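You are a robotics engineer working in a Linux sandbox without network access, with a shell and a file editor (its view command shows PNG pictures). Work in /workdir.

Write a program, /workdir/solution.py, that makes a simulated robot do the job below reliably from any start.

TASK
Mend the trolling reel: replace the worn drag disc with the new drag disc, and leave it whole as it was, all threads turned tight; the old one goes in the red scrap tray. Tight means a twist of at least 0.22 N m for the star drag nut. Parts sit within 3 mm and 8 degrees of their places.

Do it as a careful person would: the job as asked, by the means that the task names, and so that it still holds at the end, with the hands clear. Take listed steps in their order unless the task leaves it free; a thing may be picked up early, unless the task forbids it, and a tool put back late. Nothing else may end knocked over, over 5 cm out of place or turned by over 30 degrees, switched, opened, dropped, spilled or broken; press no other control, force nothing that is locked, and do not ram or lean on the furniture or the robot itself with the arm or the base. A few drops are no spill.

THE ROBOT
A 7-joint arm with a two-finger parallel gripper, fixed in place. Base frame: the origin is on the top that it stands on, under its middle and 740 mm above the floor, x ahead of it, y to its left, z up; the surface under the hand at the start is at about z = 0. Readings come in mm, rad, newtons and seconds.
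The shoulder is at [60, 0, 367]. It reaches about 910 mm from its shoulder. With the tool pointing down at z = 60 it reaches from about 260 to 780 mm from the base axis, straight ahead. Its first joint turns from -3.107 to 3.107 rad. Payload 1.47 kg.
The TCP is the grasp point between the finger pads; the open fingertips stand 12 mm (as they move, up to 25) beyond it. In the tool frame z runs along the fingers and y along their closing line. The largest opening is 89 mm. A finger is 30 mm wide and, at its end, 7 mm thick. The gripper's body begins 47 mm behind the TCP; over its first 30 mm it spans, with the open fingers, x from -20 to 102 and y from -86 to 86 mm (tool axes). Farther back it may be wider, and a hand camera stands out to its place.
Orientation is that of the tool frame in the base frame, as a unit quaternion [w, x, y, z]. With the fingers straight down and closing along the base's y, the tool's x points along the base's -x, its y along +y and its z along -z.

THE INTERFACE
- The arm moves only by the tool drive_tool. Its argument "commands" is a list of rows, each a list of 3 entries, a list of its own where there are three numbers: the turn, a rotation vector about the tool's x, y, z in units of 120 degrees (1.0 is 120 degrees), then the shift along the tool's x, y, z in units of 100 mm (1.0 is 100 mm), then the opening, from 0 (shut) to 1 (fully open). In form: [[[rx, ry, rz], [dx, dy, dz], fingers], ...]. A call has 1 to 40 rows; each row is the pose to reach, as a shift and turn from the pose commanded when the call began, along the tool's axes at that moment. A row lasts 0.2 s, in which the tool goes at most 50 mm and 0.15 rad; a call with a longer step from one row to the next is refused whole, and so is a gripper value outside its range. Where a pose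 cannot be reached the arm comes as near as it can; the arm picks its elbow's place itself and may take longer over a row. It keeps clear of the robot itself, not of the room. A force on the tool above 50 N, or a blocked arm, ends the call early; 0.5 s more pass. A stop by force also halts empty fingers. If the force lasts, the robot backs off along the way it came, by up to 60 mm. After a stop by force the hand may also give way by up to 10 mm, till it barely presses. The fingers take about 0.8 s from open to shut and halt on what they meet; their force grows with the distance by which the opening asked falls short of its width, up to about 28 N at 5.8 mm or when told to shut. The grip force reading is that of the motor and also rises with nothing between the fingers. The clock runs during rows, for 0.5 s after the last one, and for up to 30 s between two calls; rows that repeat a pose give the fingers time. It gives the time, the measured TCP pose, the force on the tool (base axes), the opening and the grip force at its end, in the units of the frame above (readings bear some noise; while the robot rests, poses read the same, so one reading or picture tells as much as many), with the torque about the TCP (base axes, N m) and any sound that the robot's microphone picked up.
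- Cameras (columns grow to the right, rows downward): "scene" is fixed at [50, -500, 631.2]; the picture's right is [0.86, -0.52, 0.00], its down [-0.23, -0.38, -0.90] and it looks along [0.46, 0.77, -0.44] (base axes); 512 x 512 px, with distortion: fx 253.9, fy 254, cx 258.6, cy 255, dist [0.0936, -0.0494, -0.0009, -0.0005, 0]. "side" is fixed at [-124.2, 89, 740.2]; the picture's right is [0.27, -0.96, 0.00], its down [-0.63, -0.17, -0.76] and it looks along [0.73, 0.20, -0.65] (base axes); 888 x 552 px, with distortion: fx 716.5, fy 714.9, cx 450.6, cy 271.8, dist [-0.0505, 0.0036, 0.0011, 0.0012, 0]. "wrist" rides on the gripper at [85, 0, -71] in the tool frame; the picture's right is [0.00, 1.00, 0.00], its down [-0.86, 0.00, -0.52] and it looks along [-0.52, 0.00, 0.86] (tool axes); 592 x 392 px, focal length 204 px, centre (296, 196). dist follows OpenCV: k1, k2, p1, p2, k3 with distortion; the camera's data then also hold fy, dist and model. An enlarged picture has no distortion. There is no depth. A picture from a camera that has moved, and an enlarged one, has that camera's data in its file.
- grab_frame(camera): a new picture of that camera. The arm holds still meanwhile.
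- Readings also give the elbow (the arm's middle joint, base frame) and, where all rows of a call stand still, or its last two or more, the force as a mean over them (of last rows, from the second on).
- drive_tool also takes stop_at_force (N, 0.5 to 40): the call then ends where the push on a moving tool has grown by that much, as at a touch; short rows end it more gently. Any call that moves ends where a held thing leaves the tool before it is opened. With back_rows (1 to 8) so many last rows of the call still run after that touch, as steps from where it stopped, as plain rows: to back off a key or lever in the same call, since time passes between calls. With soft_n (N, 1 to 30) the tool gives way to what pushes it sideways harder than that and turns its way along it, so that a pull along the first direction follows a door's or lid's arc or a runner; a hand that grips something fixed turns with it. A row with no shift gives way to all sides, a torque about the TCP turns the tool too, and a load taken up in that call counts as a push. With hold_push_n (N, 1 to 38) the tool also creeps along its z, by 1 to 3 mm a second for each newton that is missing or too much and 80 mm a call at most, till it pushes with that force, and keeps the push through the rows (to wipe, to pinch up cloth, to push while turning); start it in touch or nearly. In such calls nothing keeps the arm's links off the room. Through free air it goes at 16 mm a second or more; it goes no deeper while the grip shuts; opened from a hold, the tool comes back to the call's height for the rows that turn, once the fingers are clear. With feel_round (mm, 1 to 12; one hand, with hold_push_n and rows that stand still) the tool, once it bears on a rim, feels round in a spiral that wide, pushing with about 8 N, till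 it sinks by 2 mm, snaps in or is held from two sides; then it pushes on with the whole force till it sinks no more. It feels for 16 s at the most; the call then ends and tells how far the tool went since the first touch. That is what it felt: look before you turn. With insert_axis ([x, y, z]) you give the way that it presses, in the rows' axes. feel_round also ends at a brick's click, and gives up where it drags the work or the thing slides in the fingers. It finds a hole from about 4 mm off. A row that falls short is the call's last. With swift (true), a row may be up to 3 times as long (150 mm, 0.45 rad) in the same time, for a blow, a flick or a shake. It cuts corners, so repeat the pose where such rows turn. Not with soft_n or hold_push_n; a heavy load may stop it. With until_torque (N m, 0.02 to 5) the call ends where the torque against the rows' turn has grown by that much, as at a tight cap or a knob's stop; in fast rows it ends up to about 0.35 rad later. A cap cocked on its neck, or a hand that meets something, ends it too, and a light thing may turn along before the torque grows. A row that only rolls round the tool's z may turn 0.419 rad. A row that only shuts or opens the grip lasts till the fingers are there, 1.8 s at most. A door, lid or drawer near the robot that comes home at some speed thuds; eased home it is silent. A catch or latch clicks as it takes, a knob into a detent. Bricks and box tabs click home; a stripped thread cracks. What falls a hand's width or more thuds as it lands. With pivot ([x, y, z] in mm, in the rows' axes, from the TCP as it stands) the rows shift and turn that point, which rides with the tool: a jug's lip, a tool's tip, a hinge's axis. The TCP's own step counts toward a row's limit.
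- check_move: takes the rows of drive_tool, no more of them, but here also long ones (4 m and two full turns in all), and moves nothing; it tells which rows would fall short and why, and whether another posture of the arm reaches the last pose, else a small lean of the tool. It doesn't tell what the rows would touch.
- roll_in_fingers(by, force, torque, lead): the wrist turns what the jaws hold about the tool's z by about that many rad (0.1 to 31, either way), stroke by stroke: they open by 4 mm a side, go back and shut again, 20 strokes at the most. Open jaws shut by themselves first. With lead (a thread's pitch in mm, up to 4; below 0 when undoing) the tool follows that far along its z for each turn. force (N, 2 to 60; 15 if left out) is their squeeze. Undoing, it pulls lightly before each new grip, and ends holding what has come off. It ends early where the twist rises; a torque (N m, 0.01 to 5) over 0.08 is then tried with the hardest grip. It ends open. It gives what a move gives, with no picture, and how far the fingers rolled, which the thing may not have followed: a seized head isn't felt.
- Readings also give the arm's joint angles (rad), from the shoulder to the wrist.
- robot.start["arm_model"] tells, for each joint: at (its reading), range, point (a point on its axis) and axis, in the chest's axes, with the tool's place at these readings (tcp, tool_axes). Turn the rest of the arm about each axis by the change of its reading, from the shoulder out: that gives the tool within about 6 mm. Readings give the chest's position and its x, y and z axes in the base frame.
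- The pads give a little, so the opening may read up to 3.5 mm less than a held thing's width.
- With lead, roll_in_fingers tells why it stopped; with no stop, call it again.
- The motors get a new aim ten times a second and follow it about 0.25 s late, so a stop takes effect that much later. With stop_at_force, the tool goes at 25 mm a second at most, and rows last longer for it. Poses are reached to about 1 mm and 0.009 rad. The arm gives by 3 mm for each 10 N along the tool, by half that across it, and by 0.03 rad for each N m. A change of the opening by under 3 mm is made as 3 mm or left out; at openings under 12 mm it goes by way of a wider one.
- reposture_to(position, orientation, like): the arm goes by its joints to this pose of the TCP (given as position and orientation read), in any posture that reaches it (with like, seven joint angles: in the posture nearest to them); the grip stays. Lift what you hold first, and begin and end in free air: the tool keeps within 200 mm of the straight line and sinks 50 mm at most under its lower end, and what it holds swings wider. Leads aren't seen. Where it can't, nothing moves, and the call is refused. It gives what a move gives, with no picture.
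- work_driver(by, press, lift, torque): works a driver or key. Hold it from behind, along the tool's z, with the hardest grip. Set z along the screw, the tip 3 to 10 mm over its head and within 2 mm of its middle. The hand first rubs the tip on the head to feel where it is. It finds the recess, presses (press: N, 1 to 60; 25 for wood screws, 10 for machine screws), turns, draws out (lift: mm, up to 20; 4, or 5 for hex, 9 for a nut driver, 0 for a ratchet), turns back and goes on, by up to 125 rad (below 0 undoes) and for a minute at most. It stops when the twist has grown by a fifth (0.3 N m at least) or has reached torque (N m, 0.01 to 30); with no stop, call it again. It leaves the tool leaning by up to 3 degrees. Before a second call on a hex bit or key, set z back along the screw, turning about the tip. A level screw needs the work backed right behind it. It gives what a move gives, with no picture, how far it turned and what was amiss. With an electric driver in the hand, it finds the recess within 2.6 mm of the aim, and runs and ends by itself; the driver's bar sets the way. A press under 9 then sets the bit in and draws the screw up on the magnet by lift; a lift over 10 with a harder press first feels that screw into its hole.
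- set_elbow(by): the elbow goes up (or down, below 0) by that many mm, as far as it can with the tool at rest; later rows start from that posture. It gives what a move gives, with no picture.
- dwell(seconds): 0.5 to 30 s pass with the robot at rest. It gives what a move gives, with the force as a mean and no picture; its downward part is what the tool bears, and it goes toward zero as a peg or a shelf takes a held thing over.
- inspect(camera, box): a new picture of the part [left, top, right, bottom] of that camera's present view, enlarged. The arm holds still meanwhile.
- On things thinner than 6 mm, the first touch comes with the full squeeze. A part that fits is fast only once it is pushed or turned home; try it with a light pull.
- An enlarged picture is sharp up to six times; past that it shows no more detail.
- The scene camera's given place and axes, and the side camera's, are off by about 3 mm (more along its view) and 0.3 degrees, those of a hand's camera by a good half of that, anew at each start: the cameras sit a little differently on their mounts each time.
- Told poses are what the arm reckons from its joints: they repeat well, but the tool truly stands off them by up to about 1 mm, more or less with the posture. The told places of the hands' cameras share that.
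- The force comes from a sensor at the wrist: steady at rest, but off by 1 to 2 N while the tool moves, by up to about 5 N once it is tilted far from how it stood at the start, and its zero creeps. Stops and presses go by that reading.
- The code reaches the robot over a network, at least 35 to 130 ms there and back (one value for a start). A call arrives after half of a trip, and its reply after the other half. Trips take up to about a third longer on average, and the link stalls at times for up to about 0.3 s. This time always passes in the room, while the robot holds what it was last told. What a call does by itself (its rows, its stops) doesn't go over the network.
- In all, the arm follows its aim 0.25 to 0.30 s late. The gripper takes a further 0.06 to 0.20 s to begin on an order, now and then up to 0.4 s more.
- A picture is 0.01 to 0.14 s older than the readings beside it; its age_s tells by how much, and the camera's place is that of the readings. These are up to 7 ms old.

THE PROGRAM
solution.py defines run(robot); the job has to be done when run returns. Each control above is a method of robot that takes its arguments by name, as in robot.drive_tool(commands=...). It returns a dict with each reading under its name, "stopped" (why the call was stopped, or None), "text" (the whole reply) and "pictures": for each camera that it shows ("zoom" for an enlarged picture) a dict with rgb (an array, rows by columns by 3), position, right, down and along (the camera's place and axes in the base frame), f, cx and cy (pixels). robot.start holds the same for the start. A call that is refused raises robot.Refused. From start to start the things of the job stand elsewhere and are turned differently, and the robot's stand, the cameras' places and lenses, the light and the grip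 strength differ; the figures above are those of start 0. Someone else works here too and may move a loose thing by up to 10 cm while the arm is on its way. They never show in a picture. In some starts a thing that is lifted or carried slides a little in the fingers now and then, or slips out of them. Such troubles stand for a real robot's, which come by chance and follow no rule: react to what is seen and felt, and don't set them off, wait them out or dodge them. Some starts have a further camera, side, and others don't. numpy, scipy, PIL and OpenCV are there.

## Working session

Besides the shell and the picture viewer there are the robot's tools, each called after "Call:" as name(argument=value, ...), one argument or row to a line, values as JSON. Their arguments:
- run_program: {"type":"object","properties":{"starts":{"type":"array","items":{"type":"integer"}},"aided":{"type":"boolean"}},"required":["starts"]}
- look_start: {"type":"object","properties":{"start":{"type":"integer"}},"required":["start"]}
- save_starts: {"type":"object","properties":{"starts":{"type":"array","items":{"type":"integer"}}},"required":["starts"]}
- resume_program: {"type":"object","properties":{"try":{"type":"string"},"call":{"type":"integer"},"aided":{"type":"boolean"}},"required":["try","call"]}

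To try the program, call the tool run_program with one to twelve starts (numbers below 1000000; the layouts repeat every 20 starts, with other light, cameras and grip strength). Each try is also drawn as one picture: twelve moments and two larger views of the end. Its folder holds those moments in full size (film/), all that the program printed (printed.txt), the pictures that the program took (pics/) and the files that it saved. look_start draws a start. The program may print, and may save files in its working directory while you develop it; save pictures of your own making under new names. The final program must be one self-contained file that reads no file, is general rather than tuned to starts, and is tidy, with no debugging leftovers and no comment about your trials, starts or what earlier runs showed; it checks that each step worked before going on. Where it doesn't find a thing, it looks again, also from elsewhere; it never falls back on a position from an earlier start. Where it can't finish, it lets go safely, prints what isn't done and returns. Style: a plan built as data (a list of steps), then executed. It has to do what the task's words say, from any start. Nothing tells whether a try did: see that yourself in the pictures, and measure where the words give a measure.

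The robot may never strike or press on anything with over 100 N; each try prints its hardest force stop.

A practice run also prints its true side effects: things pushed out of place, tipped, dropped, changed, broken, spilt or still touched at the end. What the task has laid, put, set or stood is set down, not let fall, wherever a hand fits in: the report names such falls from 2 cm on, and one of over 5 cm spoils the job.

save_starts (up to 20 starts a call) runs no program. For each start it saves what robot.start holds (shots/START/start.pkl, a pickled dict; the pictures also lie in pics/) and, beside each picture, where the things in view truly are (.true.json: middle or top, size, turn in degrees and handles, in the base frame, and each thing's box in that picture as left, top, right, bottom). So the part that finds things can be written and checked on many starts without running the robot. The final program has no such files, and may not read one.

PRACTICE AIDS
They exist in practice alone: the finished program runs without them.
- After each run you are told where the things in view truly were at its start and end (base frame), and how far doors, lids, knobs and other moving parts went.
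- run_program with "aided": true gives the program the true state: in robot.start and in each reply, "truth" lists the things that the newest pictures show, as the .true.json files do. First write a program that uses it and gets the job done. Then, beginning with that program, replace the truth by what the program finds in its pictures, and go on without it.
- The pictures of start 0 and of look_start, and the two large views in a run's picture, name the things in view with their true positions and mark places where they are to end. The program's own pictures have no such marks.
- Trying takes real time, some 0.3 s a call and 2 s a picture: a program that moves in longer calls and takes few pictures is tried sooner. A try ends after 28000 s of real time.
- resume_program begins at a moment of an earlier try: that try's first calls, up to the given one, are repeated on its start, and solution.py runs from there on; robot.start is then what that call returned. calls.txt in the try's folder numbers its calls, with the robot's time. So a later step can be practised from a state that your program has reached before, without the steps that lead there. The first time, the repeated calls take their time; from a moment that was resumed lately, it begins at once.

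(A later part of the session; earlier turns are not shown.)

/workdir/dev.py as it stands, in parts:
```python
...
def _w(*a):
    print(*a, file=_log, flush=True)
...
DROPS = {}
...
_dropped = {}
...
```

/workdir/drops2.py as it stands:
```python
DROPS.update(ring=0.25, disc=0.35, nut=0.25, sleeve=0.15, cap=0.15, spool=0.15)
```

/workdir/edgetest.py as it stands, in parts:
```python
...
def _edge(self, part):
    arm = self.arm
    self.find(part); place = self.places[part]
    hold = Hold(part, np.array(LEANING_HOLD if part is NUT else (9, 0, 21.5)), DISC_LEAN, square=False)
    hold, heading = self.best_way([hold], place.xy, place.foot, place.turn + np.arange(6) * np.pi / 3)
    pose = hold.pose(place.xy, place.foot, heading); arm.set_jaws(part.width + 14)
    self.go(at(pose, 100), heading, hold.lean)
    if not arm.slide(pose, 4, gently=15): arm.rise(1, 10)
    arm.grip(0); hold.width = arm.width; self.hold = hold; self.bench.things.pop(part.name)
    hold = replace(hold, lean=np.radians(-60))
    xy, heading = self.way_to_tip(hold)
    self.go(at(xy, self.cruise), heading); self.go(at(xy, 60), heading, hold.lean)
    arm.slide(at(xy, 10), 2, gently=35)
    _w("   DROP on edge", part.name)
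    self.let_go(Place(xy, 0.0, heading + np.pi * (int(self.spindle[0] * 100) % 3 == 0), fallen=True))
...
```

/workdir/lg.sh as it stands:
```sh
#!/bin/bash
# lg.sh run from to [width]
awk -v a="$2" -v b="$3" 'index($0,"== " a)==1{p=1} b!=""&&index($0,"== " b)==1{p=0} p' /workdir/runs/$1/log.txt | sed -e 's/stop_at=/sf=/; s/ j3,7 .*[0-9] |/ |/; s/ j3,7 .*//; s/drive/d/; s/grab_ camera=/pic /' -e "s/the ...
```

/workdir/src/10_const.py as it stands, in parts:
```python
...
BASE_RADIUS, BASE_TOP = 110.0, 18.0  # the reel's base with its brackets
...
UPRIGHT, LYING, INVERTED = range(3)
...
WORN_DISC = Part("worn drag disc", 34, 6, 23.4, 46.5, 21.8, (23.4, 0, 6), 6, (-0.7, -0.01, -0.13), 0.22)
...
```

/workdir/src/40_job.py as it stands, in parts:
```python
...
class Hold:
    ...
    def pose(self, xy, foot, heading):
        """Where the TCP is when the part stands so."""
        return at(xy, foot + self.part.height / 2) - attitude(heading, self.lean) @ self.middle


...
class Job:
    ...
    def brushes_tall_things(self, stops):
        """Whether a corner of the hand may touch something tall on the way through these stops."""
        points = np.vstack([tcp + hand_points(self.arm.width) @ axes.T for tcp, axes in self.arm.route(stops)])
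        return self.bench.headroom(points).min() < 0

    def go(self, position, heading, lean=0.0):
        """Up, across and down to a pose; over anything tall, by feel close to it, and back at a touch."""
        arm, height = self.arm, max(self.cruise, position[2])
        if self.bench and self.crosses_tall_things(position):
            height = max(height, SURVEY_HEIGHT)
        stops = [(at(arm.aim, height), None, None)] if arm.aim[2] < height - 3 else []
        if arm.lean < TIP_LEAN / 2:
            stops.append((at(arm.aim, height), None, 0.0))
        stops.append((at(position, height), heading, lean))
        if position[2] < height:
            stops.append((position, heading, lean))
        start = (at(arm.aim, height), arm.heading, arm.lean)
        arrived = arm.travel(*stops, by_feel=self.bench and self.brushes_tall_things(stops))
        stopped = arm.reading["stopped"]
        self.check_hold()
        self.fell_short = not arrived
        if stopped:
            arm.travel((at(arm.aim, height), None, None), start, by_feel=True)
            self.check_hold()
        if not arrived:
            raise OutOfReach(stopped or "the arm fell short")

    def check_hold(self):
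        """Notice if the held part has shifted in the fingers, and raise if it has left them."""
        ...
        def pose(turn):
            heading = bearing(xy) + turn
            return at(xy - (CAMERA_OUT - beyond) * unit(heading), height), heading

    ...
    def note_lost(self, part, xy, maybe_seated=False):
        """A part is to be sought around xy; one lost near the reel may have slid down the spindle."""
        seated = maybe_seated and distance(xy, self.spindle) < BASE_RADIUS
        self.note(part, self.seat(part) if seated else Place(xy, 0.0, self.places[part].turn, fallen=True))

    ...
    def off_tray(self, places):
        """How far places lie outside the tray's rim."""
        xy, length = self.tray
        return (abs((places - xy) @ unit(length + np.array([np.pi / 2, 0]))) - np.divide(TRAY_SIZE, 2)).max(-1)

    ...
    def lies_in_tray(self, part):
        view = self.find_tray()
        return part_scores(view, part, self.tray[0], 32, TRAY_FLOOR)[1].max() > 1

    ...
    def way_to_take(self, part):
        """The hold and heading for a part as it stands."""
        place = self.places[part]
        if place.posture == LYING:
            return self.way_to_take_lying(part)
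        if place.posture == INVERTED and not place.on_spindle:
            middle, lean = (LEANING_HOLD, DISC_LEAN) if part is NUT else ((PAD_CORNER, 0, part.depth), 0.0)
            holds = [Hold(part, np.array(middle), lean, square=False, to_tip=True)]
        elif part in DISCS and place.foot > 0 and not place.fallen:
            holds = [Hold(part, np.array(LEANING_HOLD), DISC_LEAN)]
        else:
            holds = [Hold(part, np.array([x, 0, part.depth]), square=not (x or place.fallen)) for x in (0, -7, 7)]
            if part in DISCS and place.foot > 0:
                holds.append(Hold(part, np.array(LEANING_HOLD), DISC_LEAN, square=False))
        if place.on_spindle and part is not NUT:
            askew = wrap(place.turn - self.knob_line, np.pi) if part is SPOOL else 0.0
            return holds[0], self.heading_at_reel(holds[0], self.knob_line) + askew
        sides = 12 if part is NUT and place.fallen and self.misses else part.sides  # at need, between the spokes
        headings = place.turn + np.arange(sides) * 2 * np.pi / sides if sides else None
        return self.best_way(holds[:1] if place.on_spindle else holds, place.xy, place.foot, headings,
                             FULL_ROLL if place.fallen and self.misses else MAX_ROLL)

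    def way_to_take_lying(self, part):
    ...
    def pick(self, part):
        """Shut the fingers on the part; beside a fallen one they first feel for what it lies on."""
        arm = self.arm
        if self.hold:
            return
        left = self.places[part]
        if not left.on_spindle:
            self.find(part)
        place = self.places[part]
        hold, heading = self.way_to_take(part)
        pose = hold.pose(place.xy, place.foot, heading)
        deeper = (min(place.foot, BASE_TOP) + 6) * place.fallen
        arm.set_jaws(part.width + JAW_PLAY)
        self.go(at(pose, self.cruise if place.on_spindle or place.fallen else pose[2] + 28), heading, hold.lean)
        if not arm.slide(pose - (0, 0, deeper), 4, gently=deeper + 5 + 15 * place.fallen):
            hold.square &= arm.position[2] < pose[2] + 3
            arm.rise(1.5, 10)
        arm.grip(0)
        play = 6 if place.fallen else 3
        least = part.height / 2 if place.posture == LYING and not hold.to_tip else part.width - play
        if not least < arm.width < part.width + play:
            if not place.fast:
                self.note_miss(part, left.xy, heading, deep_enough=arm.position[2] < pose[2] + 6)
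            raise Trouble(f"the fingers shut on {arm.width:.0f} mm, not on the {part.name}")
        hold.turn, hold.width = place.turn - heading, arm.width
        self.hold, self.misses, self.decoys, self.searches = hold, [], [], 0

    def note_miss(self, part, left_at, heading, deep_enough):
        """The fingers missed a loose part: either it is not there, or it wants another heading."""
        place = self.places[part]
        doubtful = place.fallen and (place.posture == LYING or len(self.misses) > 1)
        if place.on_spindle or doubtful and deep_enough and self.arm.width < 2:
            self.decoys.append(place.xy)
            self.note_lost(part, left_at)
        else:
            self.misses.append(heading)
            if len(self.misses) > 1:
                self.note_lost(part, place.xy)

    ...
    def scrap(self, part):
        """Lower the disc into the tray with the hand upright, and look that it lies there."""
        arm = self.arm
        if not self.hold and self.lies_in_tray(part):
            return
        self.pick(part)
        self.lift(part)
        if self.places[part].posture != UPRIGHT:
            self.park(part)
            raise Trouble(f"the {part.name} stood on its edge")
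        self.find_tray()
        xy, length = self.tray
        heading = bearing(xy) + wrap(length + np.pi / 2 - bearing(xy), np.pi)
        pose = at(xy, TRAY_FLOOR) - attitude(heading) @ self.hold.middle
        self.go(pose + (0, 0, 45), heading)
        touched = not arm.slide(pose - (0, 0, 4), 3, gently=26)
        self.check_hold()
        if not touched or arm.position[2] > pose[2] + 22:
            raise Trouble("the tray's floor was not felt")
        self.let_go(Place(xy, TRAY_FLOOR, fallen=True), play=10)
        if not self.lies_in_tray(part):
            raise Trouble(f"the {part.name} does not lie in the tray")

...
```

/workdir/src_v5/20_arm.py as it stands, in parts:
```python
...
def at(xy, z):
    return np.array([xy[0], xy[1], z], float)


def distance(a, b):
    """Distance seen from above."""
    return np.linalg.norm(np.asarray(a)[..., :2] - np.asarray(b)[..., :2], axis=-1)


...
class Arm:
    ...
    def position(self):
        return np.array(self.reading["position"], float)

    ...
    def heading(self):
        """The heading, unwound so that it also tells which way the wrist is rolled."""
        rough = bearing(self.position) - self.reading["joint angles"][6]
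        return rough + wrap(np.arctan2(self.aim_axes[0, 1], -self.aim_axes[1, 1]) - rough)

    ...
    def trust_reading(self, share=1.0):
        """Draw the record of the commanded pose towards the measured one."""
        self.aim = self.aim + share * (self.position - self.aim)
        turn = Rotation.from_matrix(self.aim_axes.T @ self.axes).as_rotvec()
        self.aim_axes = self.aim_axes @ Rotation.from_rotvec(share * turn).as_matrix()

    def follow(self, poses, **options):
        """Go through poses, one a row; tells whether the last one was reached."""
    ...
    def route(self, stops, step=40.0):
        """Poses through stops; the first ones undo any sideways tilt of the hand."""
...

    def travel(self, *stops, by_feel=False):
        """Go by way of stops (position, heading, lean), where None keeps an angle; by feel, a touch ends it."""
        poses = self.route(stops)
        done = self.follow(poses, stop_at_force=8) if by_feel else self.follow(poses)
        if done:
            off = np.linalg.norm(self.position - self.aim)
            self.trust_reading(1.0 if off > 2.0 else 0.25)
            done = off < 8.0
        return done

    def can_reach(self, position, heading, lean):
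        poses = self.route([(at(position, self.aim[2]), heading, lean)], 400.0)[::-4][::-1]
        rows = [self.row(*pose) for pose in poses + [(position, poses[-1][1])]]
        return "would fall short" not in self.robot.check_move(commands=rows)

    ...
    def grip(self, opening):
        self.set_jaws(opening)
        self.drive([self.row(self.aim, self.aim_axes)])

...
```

```bash
cd /workdir && python3 - <<'EOF'
def sub(path, old, new, n=1):
    s = open(path).read()
    assert s.count(old) == n, (path, old, s.count(old))
    open(path, "w").write(s.replace(old, new))
A="src/20_arm.py"; J = "src/40_job.py"
sub(A, '''        if done:
            off = np.linalg.norm(self.position - self.aim)
            self.trust_reading(1.0 if off > 2.0 else 0.25)
            done = off < 8.0
        return done
''', '''        off = np.linalg.norm(self.position - self.aim)
        self.trust_reading(0.25 if done and off < 2.0 else 1.0)
        return done and off < 8.0
''')
sub(J, '''        start = (at(arm.aim, height), arm.heading, arm.lean)
''', '''        start = (at(arm.aim, max(height, arm.aim[2])), arm.heading, arm.lean)
''')
sub(J, '''            arm.travel((at(arm.aim, height), None, None), start, by_feel=True)
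''', '''            arm.travel((at(arm.aim, start[0][2]), None, None), start, by_feel=True)
''')
EOF
./build.sh dev.py drops2.py && python3 -c "import solution" && awk 'length>120' src/*.py; cp -r src src_v6
```

```text
(no output)
```

Call:
run_program(
  starts=[109,112,113,114,115,116,117,118,119,152,153,154],
  aided=true,
)

```text
start 109: the program ran to its end; ended at 1070 s after 495 calls; force stops 0; side effects: none; picture: runs/050_start109/film.png
truly, at the start (base frame, mm): new drag disc middle [499.0, 171.0, 17.0], turned 12.0 degrees; reel spool middle [330.0, 235.0, 63.0], turned 0.0 degrees; pressure ring middle [330.0, 235.0, 82.0], turned 0.0 degrees; spacer sleeve middle [330.0, 235.0, 93.0], turned 0.0 degrees; star drag nut middle [330.0, 235.0, 107.0], turned 0.0 degrees; spindle cap middle [330.0, 235.0, 127.0], turned 0.0 degrees; red scrap tray inside top [705.0, 286.0, 4.0], turned 9.0 degrees; leaflet middle [459.0, 490.0, 133.0], turned -5.0 degrees
truly, at the end (base frame, mm): 
fit the new disc: the new drag disc slipped out of the fingers
fit the new disc: the new drag disc slipped out of the fingers
fit the spool: the reel spool slipped out of the fingers
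fit the spool: the fingers shut on 10 mm, not on the reel spool
fit the pressure ring: the pressure ring slipped out of the fingers
fit the sleeve: the spacer sleeve slipped out of the fingers
fit the sleeve: the fingers shut on 10 mm, not on the spacer sleeve
screw the nut tight: the star drag nut is not to be seen
screw the nut tight: the fingers shut on 0 mm, not on the star drag nut
screw the nut tight: the fingers shut on 0 mm, not on the star drag nut
screw the nut tight: the fingers shut on 0 mm, not on the star drag nut
screw the nut tight: the fingers shut on 0 mm, not on the star drag nut
screw the nut tight: the fingers shut on 0 mm, not on the star drag nut
screw the nut tight: the fingers shut on 0 mm, not on the star drag nut
screw the nut tight: the fingers shut on 0 mm, not on the star drag nut
screw the nut tight: the fingers shut on 0 mm, not on the star drag nut
Not done: screw the nut tight; push on the cap; move the hand clear

start 112: the program ran to its end; ended at 1050 s after 527 calls; force stops 0; side effects: none; picture: runs/050_start112/film.png
truly, at the start (base frame, mm): new drag disc middle [512.0, 275.0, 17.0], turned -29.0 degrees; reel spool middle [330.0, 285.0, 63.0], turned 0.0 degrees; pressure ring middle [330.0, 285.0, 82.0], turned 0.0 degrees; spacer sleeve middle [330.0, 285.0, 93.0], turned 0.0 degrees; star drag nut middle [330.0, 285.0, 107.0], turned 0.0 degrees; spindle cap middle [330.0, 285.0, 127.0], turned 0.0 degrees; red scrap tray inside top [635.0, 281.0, 4.0], turned -8.0 degrees; leaflet middle [263.0, 494.0, 133.0], turned 3.0 degrees; peg stand middle [512.0, 275.0, 12.0], turned -29.0 degrees
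truly, at the end (base frame, mm): new drag disc middle [330.0, 285.0, 37.0], turned -150.0 degrees; reel spool middle [330.0, 285.0, 63.0], turned 0.0 degrees; pressure ring middle [330.0, 285.0, 82.0], turned 81.0 degrees; spacer sleeve middle [330.0, 285.0, 93.0], turned 101.0 degrees; star drag nut middle [330.0, 285.0, 107.0], turned 50.0 degrees; spindle cap middle [330.0, 285.0, 127.0], turned 14.0 degrees; worn drag disc middle [635.0, 285.0, 7.0], turned 119.0 degrees; red scrap tray inside top [635.0, 281.0, 4.0], turned -8.0 degrees; leaflet middle [263.0, 494.0, 133.0], turned 3.0 degrees; peg stand middle [512.0, 275.0, 12.0], turned -29.0 degrees; red scrap tray middle [635.0, 281.0, 11.0], turned -8.0 degrees
take off the nut: the star drag nut slipped out of the fingers
take off the pressure ring: the pressure ring slipped out of the fingers
fit the pressure ring: the pressure ring slipped out of the fingers
fit the sleeve: the fingers shut on 0 mm, not on the spacer sleeve
fit the sleeve: the spacer sleeve slipped out of the fingers
fit the sleeve: the fingers shut on 10 mm, not on the spacer sleeve
screw the nut tight: the nut slid past its thread, so it is upside down
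screw the nut tight: the star drag nut slipped out of the fingers
screw the nut tight: the nut slid past its thread, so it is upside down
screw the nut tight: the star drag nut slipped out of the fingers
push on the cap: the spindle cap slipped out of the fingers
push on the cap: the fingers shut on 8 mm, not on the spindle cap
push on the cap: the spindle cap slipped out of the fingers
The reel is mended.

start 113: the program ran to its end; ended at 844 s after 445 calls; force stops 0; side effects: none; picture: runs/050_start113/film.png
truly, at the start (base frame, mm): new drag disc middle [487.0, 164.0, 17.0], turned 36.0 degrees; reel spool middle [330.0, 235.0, 63.0], turned 0.0 degrees; pressure ring middle [330.0, 235.0, 82.0], turned 0.0 degrees; spacer sleeve middle [330.0, 235.0, 93.0], turned 0.0 degrees; star drag nut middle [330.0, 235.0, 107.0], turned 0.0 degrees; spindle cap middle [330.0, 235.0, 127.0], turned 0.0 degrees; red scrap tray inside top [708.0, 217.0, 4.0], turned 31.0 degrees; peg stand middle [487.0, 164.0, 12.0], turned 36.0 degrees
truly, at the end (base frame, mm): new drag disc middle [330.0, 235.0, 37.0], turned -78.0 degrees; reel spool middle [330.0, 235.0, 63.0], turned 0.0 degrees; pressure ring middle [330.0, 235.0, 82.0], turned -37.0 degrees; spacer sleeve middle [330.0, 235.0, 93.0], turned -112.0 degrees; star drag nut middle [330.0, 235.0, 107.0], turned 58.0 degrees; spindle cap middle [330.0, 235.0, 127.0], turned 1.0 degrees; worn drag disc middle [710.0, 215.0, 7.0], turned -10.0 degrees; red scrap tray inside top [709.0, 217.0, 4.0], turned 31.0 degrees; leaflet middle [419.0, 447.0, 133.0], turned -8.0 degrees; peg stand middle [487.0, 164.0, 12.0], turned 36.0 degrees
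fit the new disc: the new drag disc slipped out of the fingers
fit the pressure ring: the pressure ring slipped out of the fingers
fit the pressure ring: the pressure ring slipped out of the fingers
fit the sleeve: the spacer sleeve slipped out of the fingers
fit the sleeve: the fingers shut on 10 mm, not on the spacer sleeve
screw the nut tight: the star drag nut slipped out of the fingers
The reel is mended.

start 114: the program ran to its end; ended at 716 s after 384 calls; force stops 0; side effects: none; picture: runs/050_start114/film.png
truly, at the start (base frame, mm): new drag disc middle [551.0, -446.0, 17.0], turned -33.0 degrees; reel spool middle [435.0, -315.0, 63.0], turned -45.0 degrees; pressure ring middle [435.0, -315.0, 82.0], turned -45.0 degrees; spacer sleeve middle [435.0, -315.0, 93.0], turned -45.0 degrees; star drag nut middle [435.0, -315.0, 107.0], turned -45.0 degrees; spindle cap middle [435.0, -315.0, 127.0], turned -45.0 degrees; red scrap tray inside top [435.0, -517.0, 4.0], turned -78.0 degrees; leaflet middle [517.0, -77.0, 133.0], turned -39.0 degrees
truly, at the end (base frame, mm): new drag disc middle [434.0, -314.0, 37.0], turned 59.0 degrees; reel spool middle [435.0, -315.0, 63.0], turned -45.0 degrees; pressure ring middle [435.0, -315.0, 82.0], turned -45.0 degrees; spacer sleeve middle [435.0, -315.0, 93.0], turned -61.0 degrees; star drag nut middle [435.0, -315.0, 107.0], turned 0.0 degrees; spindle cap middle [435.0, -315.0, 127.0], turned -44.0 degrees; worn drag disc middle [437.0, -516.0, 7.0], turned 37.0 degrees; red scrap tray inside top [435.0, -517.0, 4.0], turned -78.0 degrees; leaflet middle [517.0, -77.0, 133.0], turned -39.0 degrees; peg stand middle [551.0, -446.0, 12.0], turned -33.0 degrees; red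 scrap tray middle [435.0, -517.0, 11.0], turned -78.0 degrees
take off the nut: the star drag nut slipped out of the fingers
fit the spool: the reel spool slipped out of the fingers
push on the cap: the spindle cap slipped out of the fingers
The reel is mended.

start 115: the program ran to its end; ended at 669 s after 330 calls; force stops 0; side effects: none; picture: runs/050_start115/film.png
truly, at the start (base frame, mm): new drag disc middle [455.0, 239.0, 17.0], turned -21.0 degrees; reel spool middle [280.0, 285.0, 63.0], turned 0.0 degrees; pressure ring middle [280.0, 285.0, 82.0], turned 0.0 degrees; spacer sleeve middle [280.0, 285.0, 93.0], turned 0.0 degrees; star drag nut middle [280.0, 285.0, 107.0], turned 0.0 degrees; spindle cap middle [280.0, 285.0, 127.0], turned 0.0 degrees; red scrap tray inside top [623.0, 312.0, 4.0], turned -33.0 degrees; peg stand middle [455.0, 239.0, 12.0], turned -21.0 degrees; red scrap tray middle [623.0, 312.0, 11.0], turned -33.0 degrees; leaflet middle [180.0, 497.0, 133.0], turned 2.0 degrees
truly, at the end (base frame, mm): new drag disc middle [280.0, 285.0, 37.0], turned -87.0 degrees; reel spool middle [280.0, 285.0, 63.0], turned 3.0 degrees; pressure ring middle [281.0, 285.0, 82.0], turned 0.0 degrees; spacer sleeve middle [280.0, 285.0, 93.0], turned 0.0 degrees; star drag nut middle [280.0, 285.0, 107.0], turned 54.0 degrees; spindle cap middle [280.0, 285.0, 127.0], turned 0.0 degrees; worn drag disc middle [624.0, 316.0, 7.0], turned 92.0 degrees; red scrap tray inside top [623.0, 312.0, 4.0], turned -33.0 degrees; leaflet middle [180.0, 497.0, 133.0], turned 2.0 degrees; peg stand middle [455.0, 239.0, 12.0], turned -21.0 degrees
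take off the spool: the reel spool slipped out of the fingers
screw the nut tight: the star drag nut slipped out of the fingers
The reel is mended.

start 116: the program ran to its end; ended at 760 s after 381 calls; force stops 0; side effects: none; picture: runs/050_start116/film.png
truly, at the start (base frame, mm): new drag disc middle [493.0, 345.0, 17.0], turned 28.0 degrees; reel spool middle [330.0, 285.0, 63.0], turned 0.0 degrees; pressure ring middle [330.0, 285.0, 82.0], turned 0.0 degrees; spacer sleeve middle [330.0, 285.0, 93.0], turned 0.0 degrees; star drag nut middle [330.0, 285.0, 107.0], turned 0.0 degrees; spindle cap middle [330.0, 285.0, 127.0], turned 0.0 degrees; red scrap tray inside top [685.0, 317.0, 4.0], turned -22.0 degrees
truly, at the end (base frame, mm): new drag disc middle [330.0, 285.0, 37.0], turned -42.0 degrees; reel spool middle [330.0, 285.0, 63.0], turned 0.0 degrees; pressure ring middle [330.0, 285.0, 82.0], turned 28.0 degrees; spacer sleeve middle [330.0, 285.0, 93.0], turned 0.0 degrees; star drag nut middle [330.0, 285.0, 107.0], turned 46.0 degrees; spindle cap middle [330.0, 285.0, 127.0], turned 0.0 degrees; worn drag disc middle [686.0, 320.0, 7.0], turned 52.0 degrees; red scrap tray inside top [685.0, 317.0, 4.0], turned -22.0 degrees; peg stand middle [495.0, 348.0, 12.0], turned 28.0 degrees; leaflet middle [282.0, 555.0, 133.0], turned -2.0 degrees
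take off the nut: the star drag nut slipped out of the fingers
take off the pressure ring: the pressure ring slipped out of the fingers
fit the new disc: the new drag disc slipped out of the fingers
fit the new disc: the fingers shut on 32 mm, not on the new drag disc
The reel is mended.

start 117: the program ran to its end; ended at 782 s after 398 calls; force stops 0; side effects: none; picture: runs/050_start117/film.png
truly, at the start (base frame, mm): new drag disc middle [518.0, 211.0, 17.0], turned 4.0 degrees; reel spool middle [330.0, 285.0, 63.0], turned 0.0 degrees; pressure ring middle [330.0, 285.0, 82.0], turned 0.0 degrees; spacer sleeve middle [330.0, 285.0, 93.0], turned 0.0 degrees; star drag nut middle [330.0, 285.0, 107.0], turned 0.0 degrees; spindle cap middle [330.0, 285.0, 127.0], turned 0.0 degrees; red scrap tray inside top [639.0, 233.0, 4.0], turned -8.0 degrees; peg stand middle [518.0, 211.0, 12.0], turned 4.0 degrees
truly, at the end (base frame, mm): new drag disc middle [330.0, 285.0, 37.0], turned -28.0 degrees; reel spool middle [330.0, 285.0, 63.0], turned 0.0 degrees; pressure ring middle [330.0, 285.0, 82.0], turned 2.0 degrees; spacer sleeve middle [330.0, 285.0, 93.0], turned -71.0 degrees; star drag nut middle [330.0, 285.0, 107.0], turned 42.0 degrees; spindle cap middle [330.0, 285.0, 127.0], turned 0.0 degrees; worn drag disc middle [639.0, 235.0, 7.0], turned 112.0 degrees; red scrap tray inside top [639.0, 233.0, 4.0], turned -8.0 degrees; leaflet middle [423.0, 511.0, 133.0], turned -13.0 degrees; peg stand middle [518.0, 214.0, 12.0], turned 4.0 degrees; red scrap tray middle [639.0, 233.0, 11.0], turned -8.0 degrees
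take off the pressure ring: the pressure ring slipped out of the fingers
fit the new disc: the new drag disc slipped out of the fingers
fit the sleeve: the spacer sleeve slipped out of the fingers
screw the nut tight: the star drag nut slipped out of the fingers
The reel is mended.

start 118: the program ran to its end; ended at 583 s after 283 calls; force stops 0; side effects: none; picture: runs/050_start118/film.png
truly, at the start (base frame, mm): new drag disc middle [567.0, 274.0, 17.0], turned 8.0 degrees; reel spool middle [380.0, 285.0, 63.0], turned 0.0 degrees; pressure ring middle [380.0, 285.0, 82.0], turned 0.0 degrees; spacer sleeve middle [380.0, 285.0, 93.0], turned 0.0 degrees; star drag nut middle [380.0, 285.0, 107.0], turned 0.0 degrees; spindle cap middle [380.0, 285.0, 127.0], turned 0.0 degrees; red scrap tray inside top [702.0, 189.0, 4.0], turned 29.0 degrees
truly, at the end (base frame, mm): new drag disc middle [381.0, 285.0, 37.0], turned 143.0 degrees; reel spool middle [153.0, 274.0, 23.0], turned 156.0 degrees; pressure ring middle [380.0, 101.0, 4.0], turned 18.0 degrees; spacer sleeve middle [308.0, 126.0, 7.0], turned 26.0 degrees; star drag nut middle [460.0, 118.0, 7.0], turned 78.0 degrees; spindle cap middle [524.0, 190.0, 8.0], turned 22.0 degrees; worn drag disc middle [704.0, 188.0, 7.0], turned -57.0 degrees; red scrap tray inside top [703.0, 189.0, 4.0], turned 29.0 degrees; leaflet middle [354.0, 538.0, 133.0], turned 4.0 degrees; peg stand middle [571.0, 275.0, 12.0], turned 8.0 degrees; red scrap tray middle [703.0, 189.0, 11.0], turned 29.0 degrees
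fit the new disc: the new drag disc slipped out of the fingers
fit the spool: the reel spool slipped out of the fingers
fit the spool: the fingers shut on 0 mm, not on the reel spool
fit the spool: the fingers shut on 0 mm, not on the reel spool
fit the spool: the fingers shut on 0 mm, not on the reel spool
fit the spool: the fingers shut on 0 mm, not on the reel spool
fit the spool: the fingers shut on 0 mm, not on the reel spool
fit the spool: the fingers shut on 0 mm, not on the reel spool
fit the spool: the fingers shut on 0 mm, not on the reel spool
fit the spool: the fingers shut on 0 mm, not on the reel spool
Not done: fit the spool; turn the spool as it was; fit the pressure ring; fit the sleeve; see that the spool has not turned; screw the nut tight; push on the cap; move the hand clear

start 119: the program ran to its end; ended at 1301 s after 564 calls; force stops 0; side effects: none; picture: runs/050_start119/film.png
truly, at the start (base frame, mm): new drag disc middle [425.0, 168.0, 17.0], turned 36.0 degrees; reel spool middle [280.0, 235.0, 63.0], turned 0.0 degrees; pressure ring middle [280.0, 235.0, 82.0], turned 0.0 degrees; spacer sleeve middle [280.0, 235.0, 93.0], turned 0.0 degrees; star drag nut middle [280.0, 235.0, 107.0], turned 0.0 degrees; spindle cap middle [280.0, 235.0, 127.0], turned 0.0 degrees; red scrap tray inside top [644.0, 207.0, 4.0], turned -3.0 degrees; leaflet middle [341.0, 455.0, 133.0], turned -1.0 degrees; peg stand middle [425.0, 168.0, 12.0], turned 36.0 degrees
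truly, at the end (base frame, mm): new drag disc middle [280.0, 235.0, 37.0], turned 47.0 degrees; reel spool middle [280.0, 235.0, 63.0], turned 0.0 degrees; pressure ring middle [281.0, 235.0, 82.0], turned -38.0 degrees; spacer sleeve middle [280.0, 235.0, 93.0], turned 18.0 degrees; star drag nut middle [280.0, 235.0, 107.0], turned 160.0 degrees; spindle cap middle [280.0, 235.0, 127.0], turned -18.0 degrees; worn drag disc middle [645.0, 209.0, 7.0], turned 94.0 degrees; red scrap tray inside top [645.0, 207.0, 4.0], turned -3.0 degrees; leaflet middle [341.0, 455.0, 133.0], turned -1.0 degrees; peg stand middle [437.0, 146.0, 12.0], turned 42.0 degrees
take off the cap: the spindle cap slipped out of the fingers
take off the nut: the star drag nut slipped out of the fingers
take off the nut: the fingers shut on 8 mm, not on the star drag nut
take off the pressure ring: the pressure ring slipped out of the fingers
take off the spool: the reel spool slipped out of the fingers
put the worn disc in the tray: the worn drag disc slipped out of the fingers
fit the new disc: the new drag disc slipped out of the fingers
fit the new disc: the new drag disc slipped out of the fingers
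screw the nut tight: the nut slid past its thread, so it is upside down
The reel is mended.

start 152: the program ran to its end; ended at 848 s after 423 calls; force stops 0; side effects: reel worn was dropped, not set down; picture: runs/050_start152/film.png
truly, at the start (base frame, mm): new drag disc middle [512.0, 275.0, 17.0], turned -29.0 degrees; reel spool middle [330.0, 285.0, 63.0], turned 0.0 degrees; pressure ring middle [330.0, 285.0, 82.0], turned 0.0 degrees; spacer sleeve middle [330.0, 285.0, 93.0], turned 0.0 degrees; star drag nut middle [330.0, 285.0, 107.0], turned 0.0 degrees; spindle cap middle [330.0, 285.0, 127.0], turned 0.0 degrees; red scrap tray inside top [635.0, 281.0, 4.0], turned -8.0 degrees; leaflet middle [263.0, 494.0, 133.0], turned 3.0 degrees
truly, at the end (base frame, mm): new drag disc middle [330.0, 285.0, 37.0], turned -110.0 degrees; reel spool middle [330.0, 285.0, 63.0], turned 0.0 degrees; pressure ring middle [330.0, 285.0, 82.0], turned 0.0 degrees; spacer sleeve middle [330.0, 285.0, 93.0], turned 116.0 degrees; star drag nut middle [330.0, 285.0, 107.0], turned 43.0 degrees; spindle cap middle [330.0, 285.0, 127.0], turned 0.0 degrees; worn drag disc middle [617.0, 285.0, 7.0], turned 134.0 degrees; red scrap tray inside top [635.0, 281.0, 4.0], turned -8.0 degrees; leaflet middle [263.0, 494.0, 133.0], turned 3.0 degrees; peg stand middle [513.0, 276.0, 12.0], turned -29.0 degrees; red scrap tray middle [635.0, 281.0, 11.0], turned -8.0 degrees
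take off the spool: the reel spool slipped out of the fingers
take off the spool: the reel spool slipped out of the fingers
put the worn disc in the tray: the worn drag disc slipped out of the fingers
fit the new disc: the new drag disc slipped out of the fingers
fit the new disc: the fingers shut on 32 mm, not on the new drag disc
fit the pressure ring: the pressure ring slipped out of the fingers
fit the sleeve: the spacer sleeve slipped out of the fingers
fit the sleeve: the fingers shut on 0 mm, not on the spacer sleeve
The reel is mended.

start 153: the program ran to its end; ended at 1355 s after 413 calls; force stops 0; side effects: reel worn was dropped, not set down; picture: runs/050_start153/film.png
truly, at the start (base frame, mm): new drag disc middle [487.0, 164.0, 17.0], turned 36.0 degrees; reel spool middle [330.0, 235.0, 63.0], turned 0.0 degrees; pressure ring middle [330.0, 235.0, 82.0], turned 0.0 degrees; spacer sleeve middle [330.0, 235.0, 93.0], turned 0.0 degrees; star drag nut middle [330.0, 235.0, 107.0], turned 0.0 degrees; spindle cap middle [330.0, 235.0, 127.0], turned 0.0 degrees; red scrap tray inside top [709.0, 217.0, 4.0], turned 31.0 degrees; leaflet middle [419.0, 447.0, 133.0], turned -8.0 degrees; peg stand middle [487.0, 164.0, 12.0], turned 36.0 degrees
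truly, at the end (base frame, mm): new drag disc middle [330.0, 235.0, 37.0], turned -64.0 degrees; reel spool middle [330.0, 235.0, 63.0], turned 0.0 degrees; pressure ring middle [406.0, 166.0, 15.0], turned 4.0 degrees; spacer sleeve middle [330.0, 52.0, 7.0], turned 11.0 degrees; star drag nut middle [411.0, 67.0, 7.0], turned 72.0 degrees; spindle cap middle [561.0, 35.0, 8.0], turned 15.0 degrees; worn drag disc middle [678.0, 221.0, 7.0], turned -115.0 degrees; red scrap tray inside top [709.0, 218.0, 4.0], turned 28.0 degrees; leaflet middle [419.0, 447.0, 133.0], turned -8.0 degrees; peg stand middle [487.0, 164.0, 12.0], turned 36.0 degrees
take off the cap: the spindle cap slipped out of the fingers
put the worn disc in the tray: the worn drag disc slipped out of the fingers
put the worn disc in the tray: the fingers shut on 0 mm, not on the worn drag disc
fit the pressure ring: the pressure ring slipped out of the fingers
fit the pressure ring: the fingers shut on 10 mm, not on the pressure ring
fit the pressure ring: the pressure ring is not to be seen
fit the pressure ring: the fingers shut on 10 mm, not on the pressure ring
fit the pressure ring: the pressure ring is not to be seen
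fit the pressure ring: the pressure ring is not to be seen
fit the pressure ring: the pressure ring is not to be seen
fit the pressure ring: the pressure ring is not to be seen
fit the pressure ring: the pressure ring is not to be seen
Not done: fit the pressure ring; fit the sleeve; see that the spool has not turned; screw the nut tight; push on the cap; move the hand clear

start 154: the program ran to its end; ended at 830 s after 254 calls; force stops 0; side effects: none; picture: runs/050_start154/film.png
truly, at the start (base frame, mm): new drag disc middle [551.0, -446.0, 17.0], turned -33.0 degrees; reel spool middle [435.0, -315.0, 63.0], turned -45.0 degrees; pressure ring middle [435.0, -315.0, 82.0], turned -45.0 degrees; spacer sleeve middle [435.0, -315.0, 93.0], turned -45.0 degrees; star drag nut middle [435.0, -315.0, 107.0], turned -45.0 degrees; spindle cap middle [435.0, -315.0, 127.0], turned -45.0 degrees; red scrap tray inside top [435.0, -517.0, 4.0], turned -78.0 degrees; leaflet middle [517.0, -77.0, 133.0], turned -39.0 degrees
truly, at the end (base frame, mm): new drag disc middle [551.0, -446.0, 17.0], turned -33.0 degrees; reel spool middle [435.0, -315.0, 63.0], turned -45.0 degrees; pressure ring middle [435.0, -315.0, 82.0], turned -47.0 degrees; spacer sleeve middle [266.0, -259.0, 7.0], turned -51.0 degrees; star drag nut middle [251.0, -346.0, 7.0], turned -1.0 degrees; spindle cap middle [291.0, -411.0, 8.0], turned -61.0 degrees; red scrap tray inside top [435.0, -517.0, 4.0], turned -78.0 degrees; leaflet middle [517.0, -77.0, 133.0], turned -39.0 degrees; peg stand middle [551.0, -446.0, 12.0], turned -33.0 degrees
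take off the pressure ring: the pressure ring slipped out of the fingers
take off the pressure ring: the pressure ring is not to be seen
take off the pressure ring: the arm fell short
take off the pressure ring: the arm fell short
take off the pressure ring: the arm fell short
take off the pressure ring: the arm fell short
take off the pressure ring: the pressure ring is not to be seen
take off the pressure ring: the pressure ring is not to be seen
take off the pressure ring: the pressure ring is not to be seen
Not done: take off the pressure ring; take off the spool; take off the worn disc; put the worn disc in the tray; fit the new disc; fit the spool; turn the spool as it was; fit the pressure ring; fit the sleeve; see that the spool has not turned; screw the nut tight; push on the cap; move the hand clear
```

```bash
cd /workdir && ./lg.sh 050_start109 "screw the nut" "" 400 | grep -E "FOUND|!!|sf=4" | head -12 | cut -c1-140; grep -o "nut \[[-0-9,]*\] y[-0-9]* t[0-9]*" runs/050_start109/log.txt | uniq -c; grep DROP runs/050_start109/log.txt; echo; ./lg.sh 050_start154 "take off the pressure" "" 300 | grep -E "FOUND|!!|out of reach|DROP" | head -14 | cut -c1-220; echo;  ./lg.sh 050_start153 "fit the pressure" "" 300 | grep -E "SPOT" | grep -E "\[(40|41|39)[0-9]\., +1[5-7]" | head -20
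```

```text
!! TROUBLE the star drag nut is not to be seen
   FOUND star drag nut [123.  206.3] foot 0.0 turn -90 posture 1
 422 d36 sf=4 t876 p[123.0,205.7,126.6] F[-0.1,1.0,-0.2] Tz0.00 w56.0 | out of reach,approached as far as the arm can: row 9 (row 9: the arm
 423 d6 sf=4 t877 p[123.2,205.8,125.6] F[-0.1,1.4,0.1] Tz0.00 w56.0 | out of reach,approached as far as the arm can: row 3 (row 3: the arm w
!! TROUBLE the fingers shut on 0 mm, not on the star drag nut
   FOUND star drag nut [125.  211.3] foot 0.0 turn -90 posture 1
 431 d36 sf=4 t901 p[125.3,211.4,126.0] F[0.1,1.3,0.0] Tz0.00 w56.0 | out of reach,approached as far as the arm can: row 9 (row 9: the arm w
 432 d6 sf=4 t902 p[125.3,211.5,126.2] F[0.1,1.4,0.1] Tz0.00 w56.0 | out of reach,approached as far as the arm can: row 3 (row 3: the arm wo
!! TROUBLE the fingers shut on 0 mm, not on the star drag nut
   FOUND star drag nut [123.  207.3] foot 0.0 turn -90 posture 1
 440 d36 sf=4 t924 p[122.1,206.7,126.3] F[0.1,0.9,0.1] Tz-0.01 w56.0 | out of reach,approached as far as the arm can: row 9 (row 9: the arm 
 441 d6 sf=4 t925 p[122.1,206.9,126.4] F[0.1,0.9,0.2] Tz-0.01 w56.0 | out of reach,approached as far as the arm can: row 3 (row 3: the arm w
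      8 nut [330,235,107] y0 t0
     17 nut [361,51,7] y70 t0
   DROP new drag disc at [469. 185. 166.] spindle [330. 235.]
   DROP reel spool at [378. 140. 198.] spindle [330. 235.]
   DROP pressure ring at [441. 134. 171.] spindle [330. 235.]
   DROP spacer sleeve at [290. 253. 172.] spindle [330. 235.]

   DROP pressure ring at [ 363. -411.  171.] spindle [ 435. -315.]
!! TROUBLE the pressure ring slipped out of the fingers
 139 d29 sf=8 t331 p[664.7,-306.7,361.5] F[-0.5,-0.2,-0.5] Tz0.01 w88.4 | out of reach,approached as far as the arm can: row 6 (row 6: the arm is stretched; short by 18.0 mm and 0.0 rad)
 141 d22 sf=8 t336 p[663.7,-306.5,364.8] F[0.0,-0.3,-0.4] Tz0.01 w88.4 | out of reach,approached as far as the arm can: row 1 (row 1: the arm is stretched; short by 16.0 mm and 0.0 rad)
!! TROUBLE the pressure ring is not to be seen
 144 d19 sf=8 t342 p[663.1,-305.9,366.8] F[-0.1,-0.2,-0.3] Tz0.01 w88.4 | out of reach,approached as far as the arm can: row 1 (row 1: the arm is stretched; short by 13.0 mm and 0.0 rad)
!! TROUBLE the arm fell short
 146 d19 sf=8 t343 p[662.0,-305.1,371.5] F[0.2,-0.3,-0.6] Tz0.01 w88.4 | out of reach,approached as far as the arm can: row 1 (row 1: the arm is stretched; short by 9.0 mm and 0.0 rad)
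!! TROUBLE the arm fell short
 148 d19 sf=8 t344 p[660.4,-305.8,374.7] F[-0.3,-0.1,-0.2] Tz0.02 w88.4 | out of reach,approached as far as the arm can: row 1 (row 1: the arm is stretched; short by 6.0 mm and 0.0 rad)
!! TROUBLE the arm fell short
 150 d19 sf=8 t345 p[659.4,-304.7,376.3] F[0.0,0.1,-0.4] Tz0.01 w88.4 | out of reach,approached as far as the arm can: row 1 (row 1: the arm is stretched; short by 3.0 mm and 0.0 rad)
!! TROUBLE the arm fell short
 179 d29 sf=8 t462 p[659.6,-308.2,372.2] F[0.3,-0.5,-0.7] Tz0.00 w88.4 | out of reach,approached as far as the arm can: row 6 (row 6: the arm is stretched; short by 8.0 mm and 0.0 rad)

   SPOT pressure ring 0.58 (array([410., 165.]), 0.0, 0)
   SPOT pressure ring 0.37 (array([412., 161.]), 0.0, 1)
```

```bash
cd /workdir && python3 - <<'EOF'
def sub(path, old, new, n=1):
    s = open(path).read()
    assert s.count(old) == n, (path, old, s.count(old))
    open(path, "w").write(s.replace(old, new))
A="src/20_arm.py"; J = "src/40_job.py"; C="src/10_const.py"
sub(A, '''    def travel(self, *stops, by_feel=False):
        """Go by way of stops (position, heading, lean), where None keeps an angle; by feel, a touch ends it."""
        poses = self.route(stops)
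        done = self.follow(poses, stop_at_force=8) if by_feel else self.follow(poses)
''', '''    def travel(self, *stops, **options):
        """Go by way of stops (position, heading, lean), where None keeps an angle; tells whether it arrived."""
        done = self.follow(self.route(stops), **options)
''')
sub(A, '''    def can_reach(self''', '''    def grope(self, *stops):
        """Travel by feel: a touch ends it."""
        for stop in stops:
            arrived = self.travel(stop, stop_at_force=8)
            if self.reading["stopped"]:
                break
        return arrived

    def can_reach(self''')
sub(J, '''        arrived = arm.travel(*stops, by_feel=self.bench and self.brushes_tall_things(stops))
''', '''        arrived = arm.grope(*stops) if self.bench and self.brushes_tall_things(stops) else arm.travel(*stops)
''')
sub(J, '''            arm.travel((at(arm.aim, start[0][2]), None, None), start, by_feel=True)
''', '''            arm.grope((at(arm.aim, start[0][2]), None, None), start)
''')
sub(J, '''    def note_miss(self, part, left_at, heading, deep_enough):
        """The fingers missed a loose part: either it is not there, or it wants another heading."""
        place = self.places[part]
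        doubtful = place.fallen and (place.posture == LYING or len(self.misses) > 1)
        if place.on_spindle or doubtful and deep_enough and self.arm.width < 2:
''', '''    def note_miss(self, part, left_at, heading, short):
        """Fingers so far short of their depth missed a loose part: it is not there, or wants another heading."""
        place = self.places[part]
        doubtful = place.fallen and (place.posture == LYING or len(self.misses) > 1)
        if place.on_spindle or doubtful and self.arm.width < 2 and not 6 < short < 50:
''')
sub(J, "deep_enough=arm.position[2] < pose[2] + 6)", "arm.position[2] - pose[2])")
sub(J, "seated = maybe_seated and distance(xy, self.spindle) < BASE_RADIUS", "seated = maybe_seated and distance(xy, self.spindle) < BASE_RADIUS + 25")
sub(J, '''        headings = place.turn + np.arange(sides) * 2 * np.pi / sides if sides else None
''', '''        headings = place.turn + np.arange(sides) * 2 * np.pi / sides if sides else None
        if not sides and self.off_tray(place.xy) < 0:
            headings = self.tray[1] + np.array([-np.pi / 2, np.pi / 2])
''')
sub(J, '''        self.hold, self.misses, self.decoys, self.searches = hold, [], [], 0
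''', '''        self.hold = hold
        self.end_search()

    def end_search(self):
        self.misses, self.decoys, self.searches = [], [], 0
''')
sub(J, '''        """Lower the disc into the tray with the hand upright, and look that it lies there."""
        arm = self.arm
        if not self.hold and self.lies_in_tray(part):
            return
''', '''        """Set the disc down in the tray and look that it lies there; if it fell in, do so where the fingers fit."""
        arm = self.arm
        if (self.misses or self.searches) and self.lies_in_tray(part):
            self.end_search()
            return
''')
EOF
sed -n '/def scrap/,/def lower_onto/p' src/40_job.py; awk 'length>120' src/*.py
cat > traydrop.py <<'EOF'
_scrap_go = Job.go
def _go3(self, position, heading, lean=0.0):
    if self.hold and self.hold.part is WORN_DISC and distance(position, self.tray[0]) < 10 and position[2] < 100 and not _dropped.get("tray"):
        _dropped["tray"] = 1
        rng = np.random.default_rng(int(abs(self.spindle[0] * 1e4)))
        _scrap_go(self, position + at(rng.uniform(-14, 14, 2), 45), heading, lean)
        self.arm.grip(60); self.arm.grip(0); _w("   DROP in tray")
        self.check_hold()
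    _scrap_go(self, position, heading, lean)
Job.go = _go3
DROPS.update(ring=0.15, nut=0.15, sleeve=0.15, cap=0.1)
EOF
./build.sh dev.py traydrop.py && python3 -c "import solution"
```

```text
    def scrap(self, part):
        """Set the disc down in the tray and look that it lies there; if it fell in, do so where the fingers fit."""
        arm = self.arm
        if (self.misses or self.searches) and self.lies_in_tray(part):
            self.end_search()
            return
        self.pick(part)
        self.lift(part)
        if self.places[part].posture != UPRIGHT:
            self.park(part)
            raise Trouble(f"the {part.name} stood on its edge")
        self.find_tray()
        xy, length = self.tray
        heading = bearing(xy) + wrap(length + np.pi / 2 - bearing(xy), np.pi)
        pose = at(xy, TRAY_FLOOR) - attitude(heading) @ self.hold.middle
        self.go(pose + (0, 0, 45), heading)
        touched = not arm.slide(pose - (0, 0, 4), 3, gently=26)
        self.check_hold()
        if not touched or arm.position[2] > pose[2] + 22:
            raise Trouble("the tray's floor was not felt")
        self.let_go(Place(xy, TRAY_FLOOR, fallen=True), play=10)
        if not self.lies_in_tray(part):
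            raise Trouble(f"the {part.name} does not lie in the tray")

    def lower_onto(self, xy, top, seat, heading):
```

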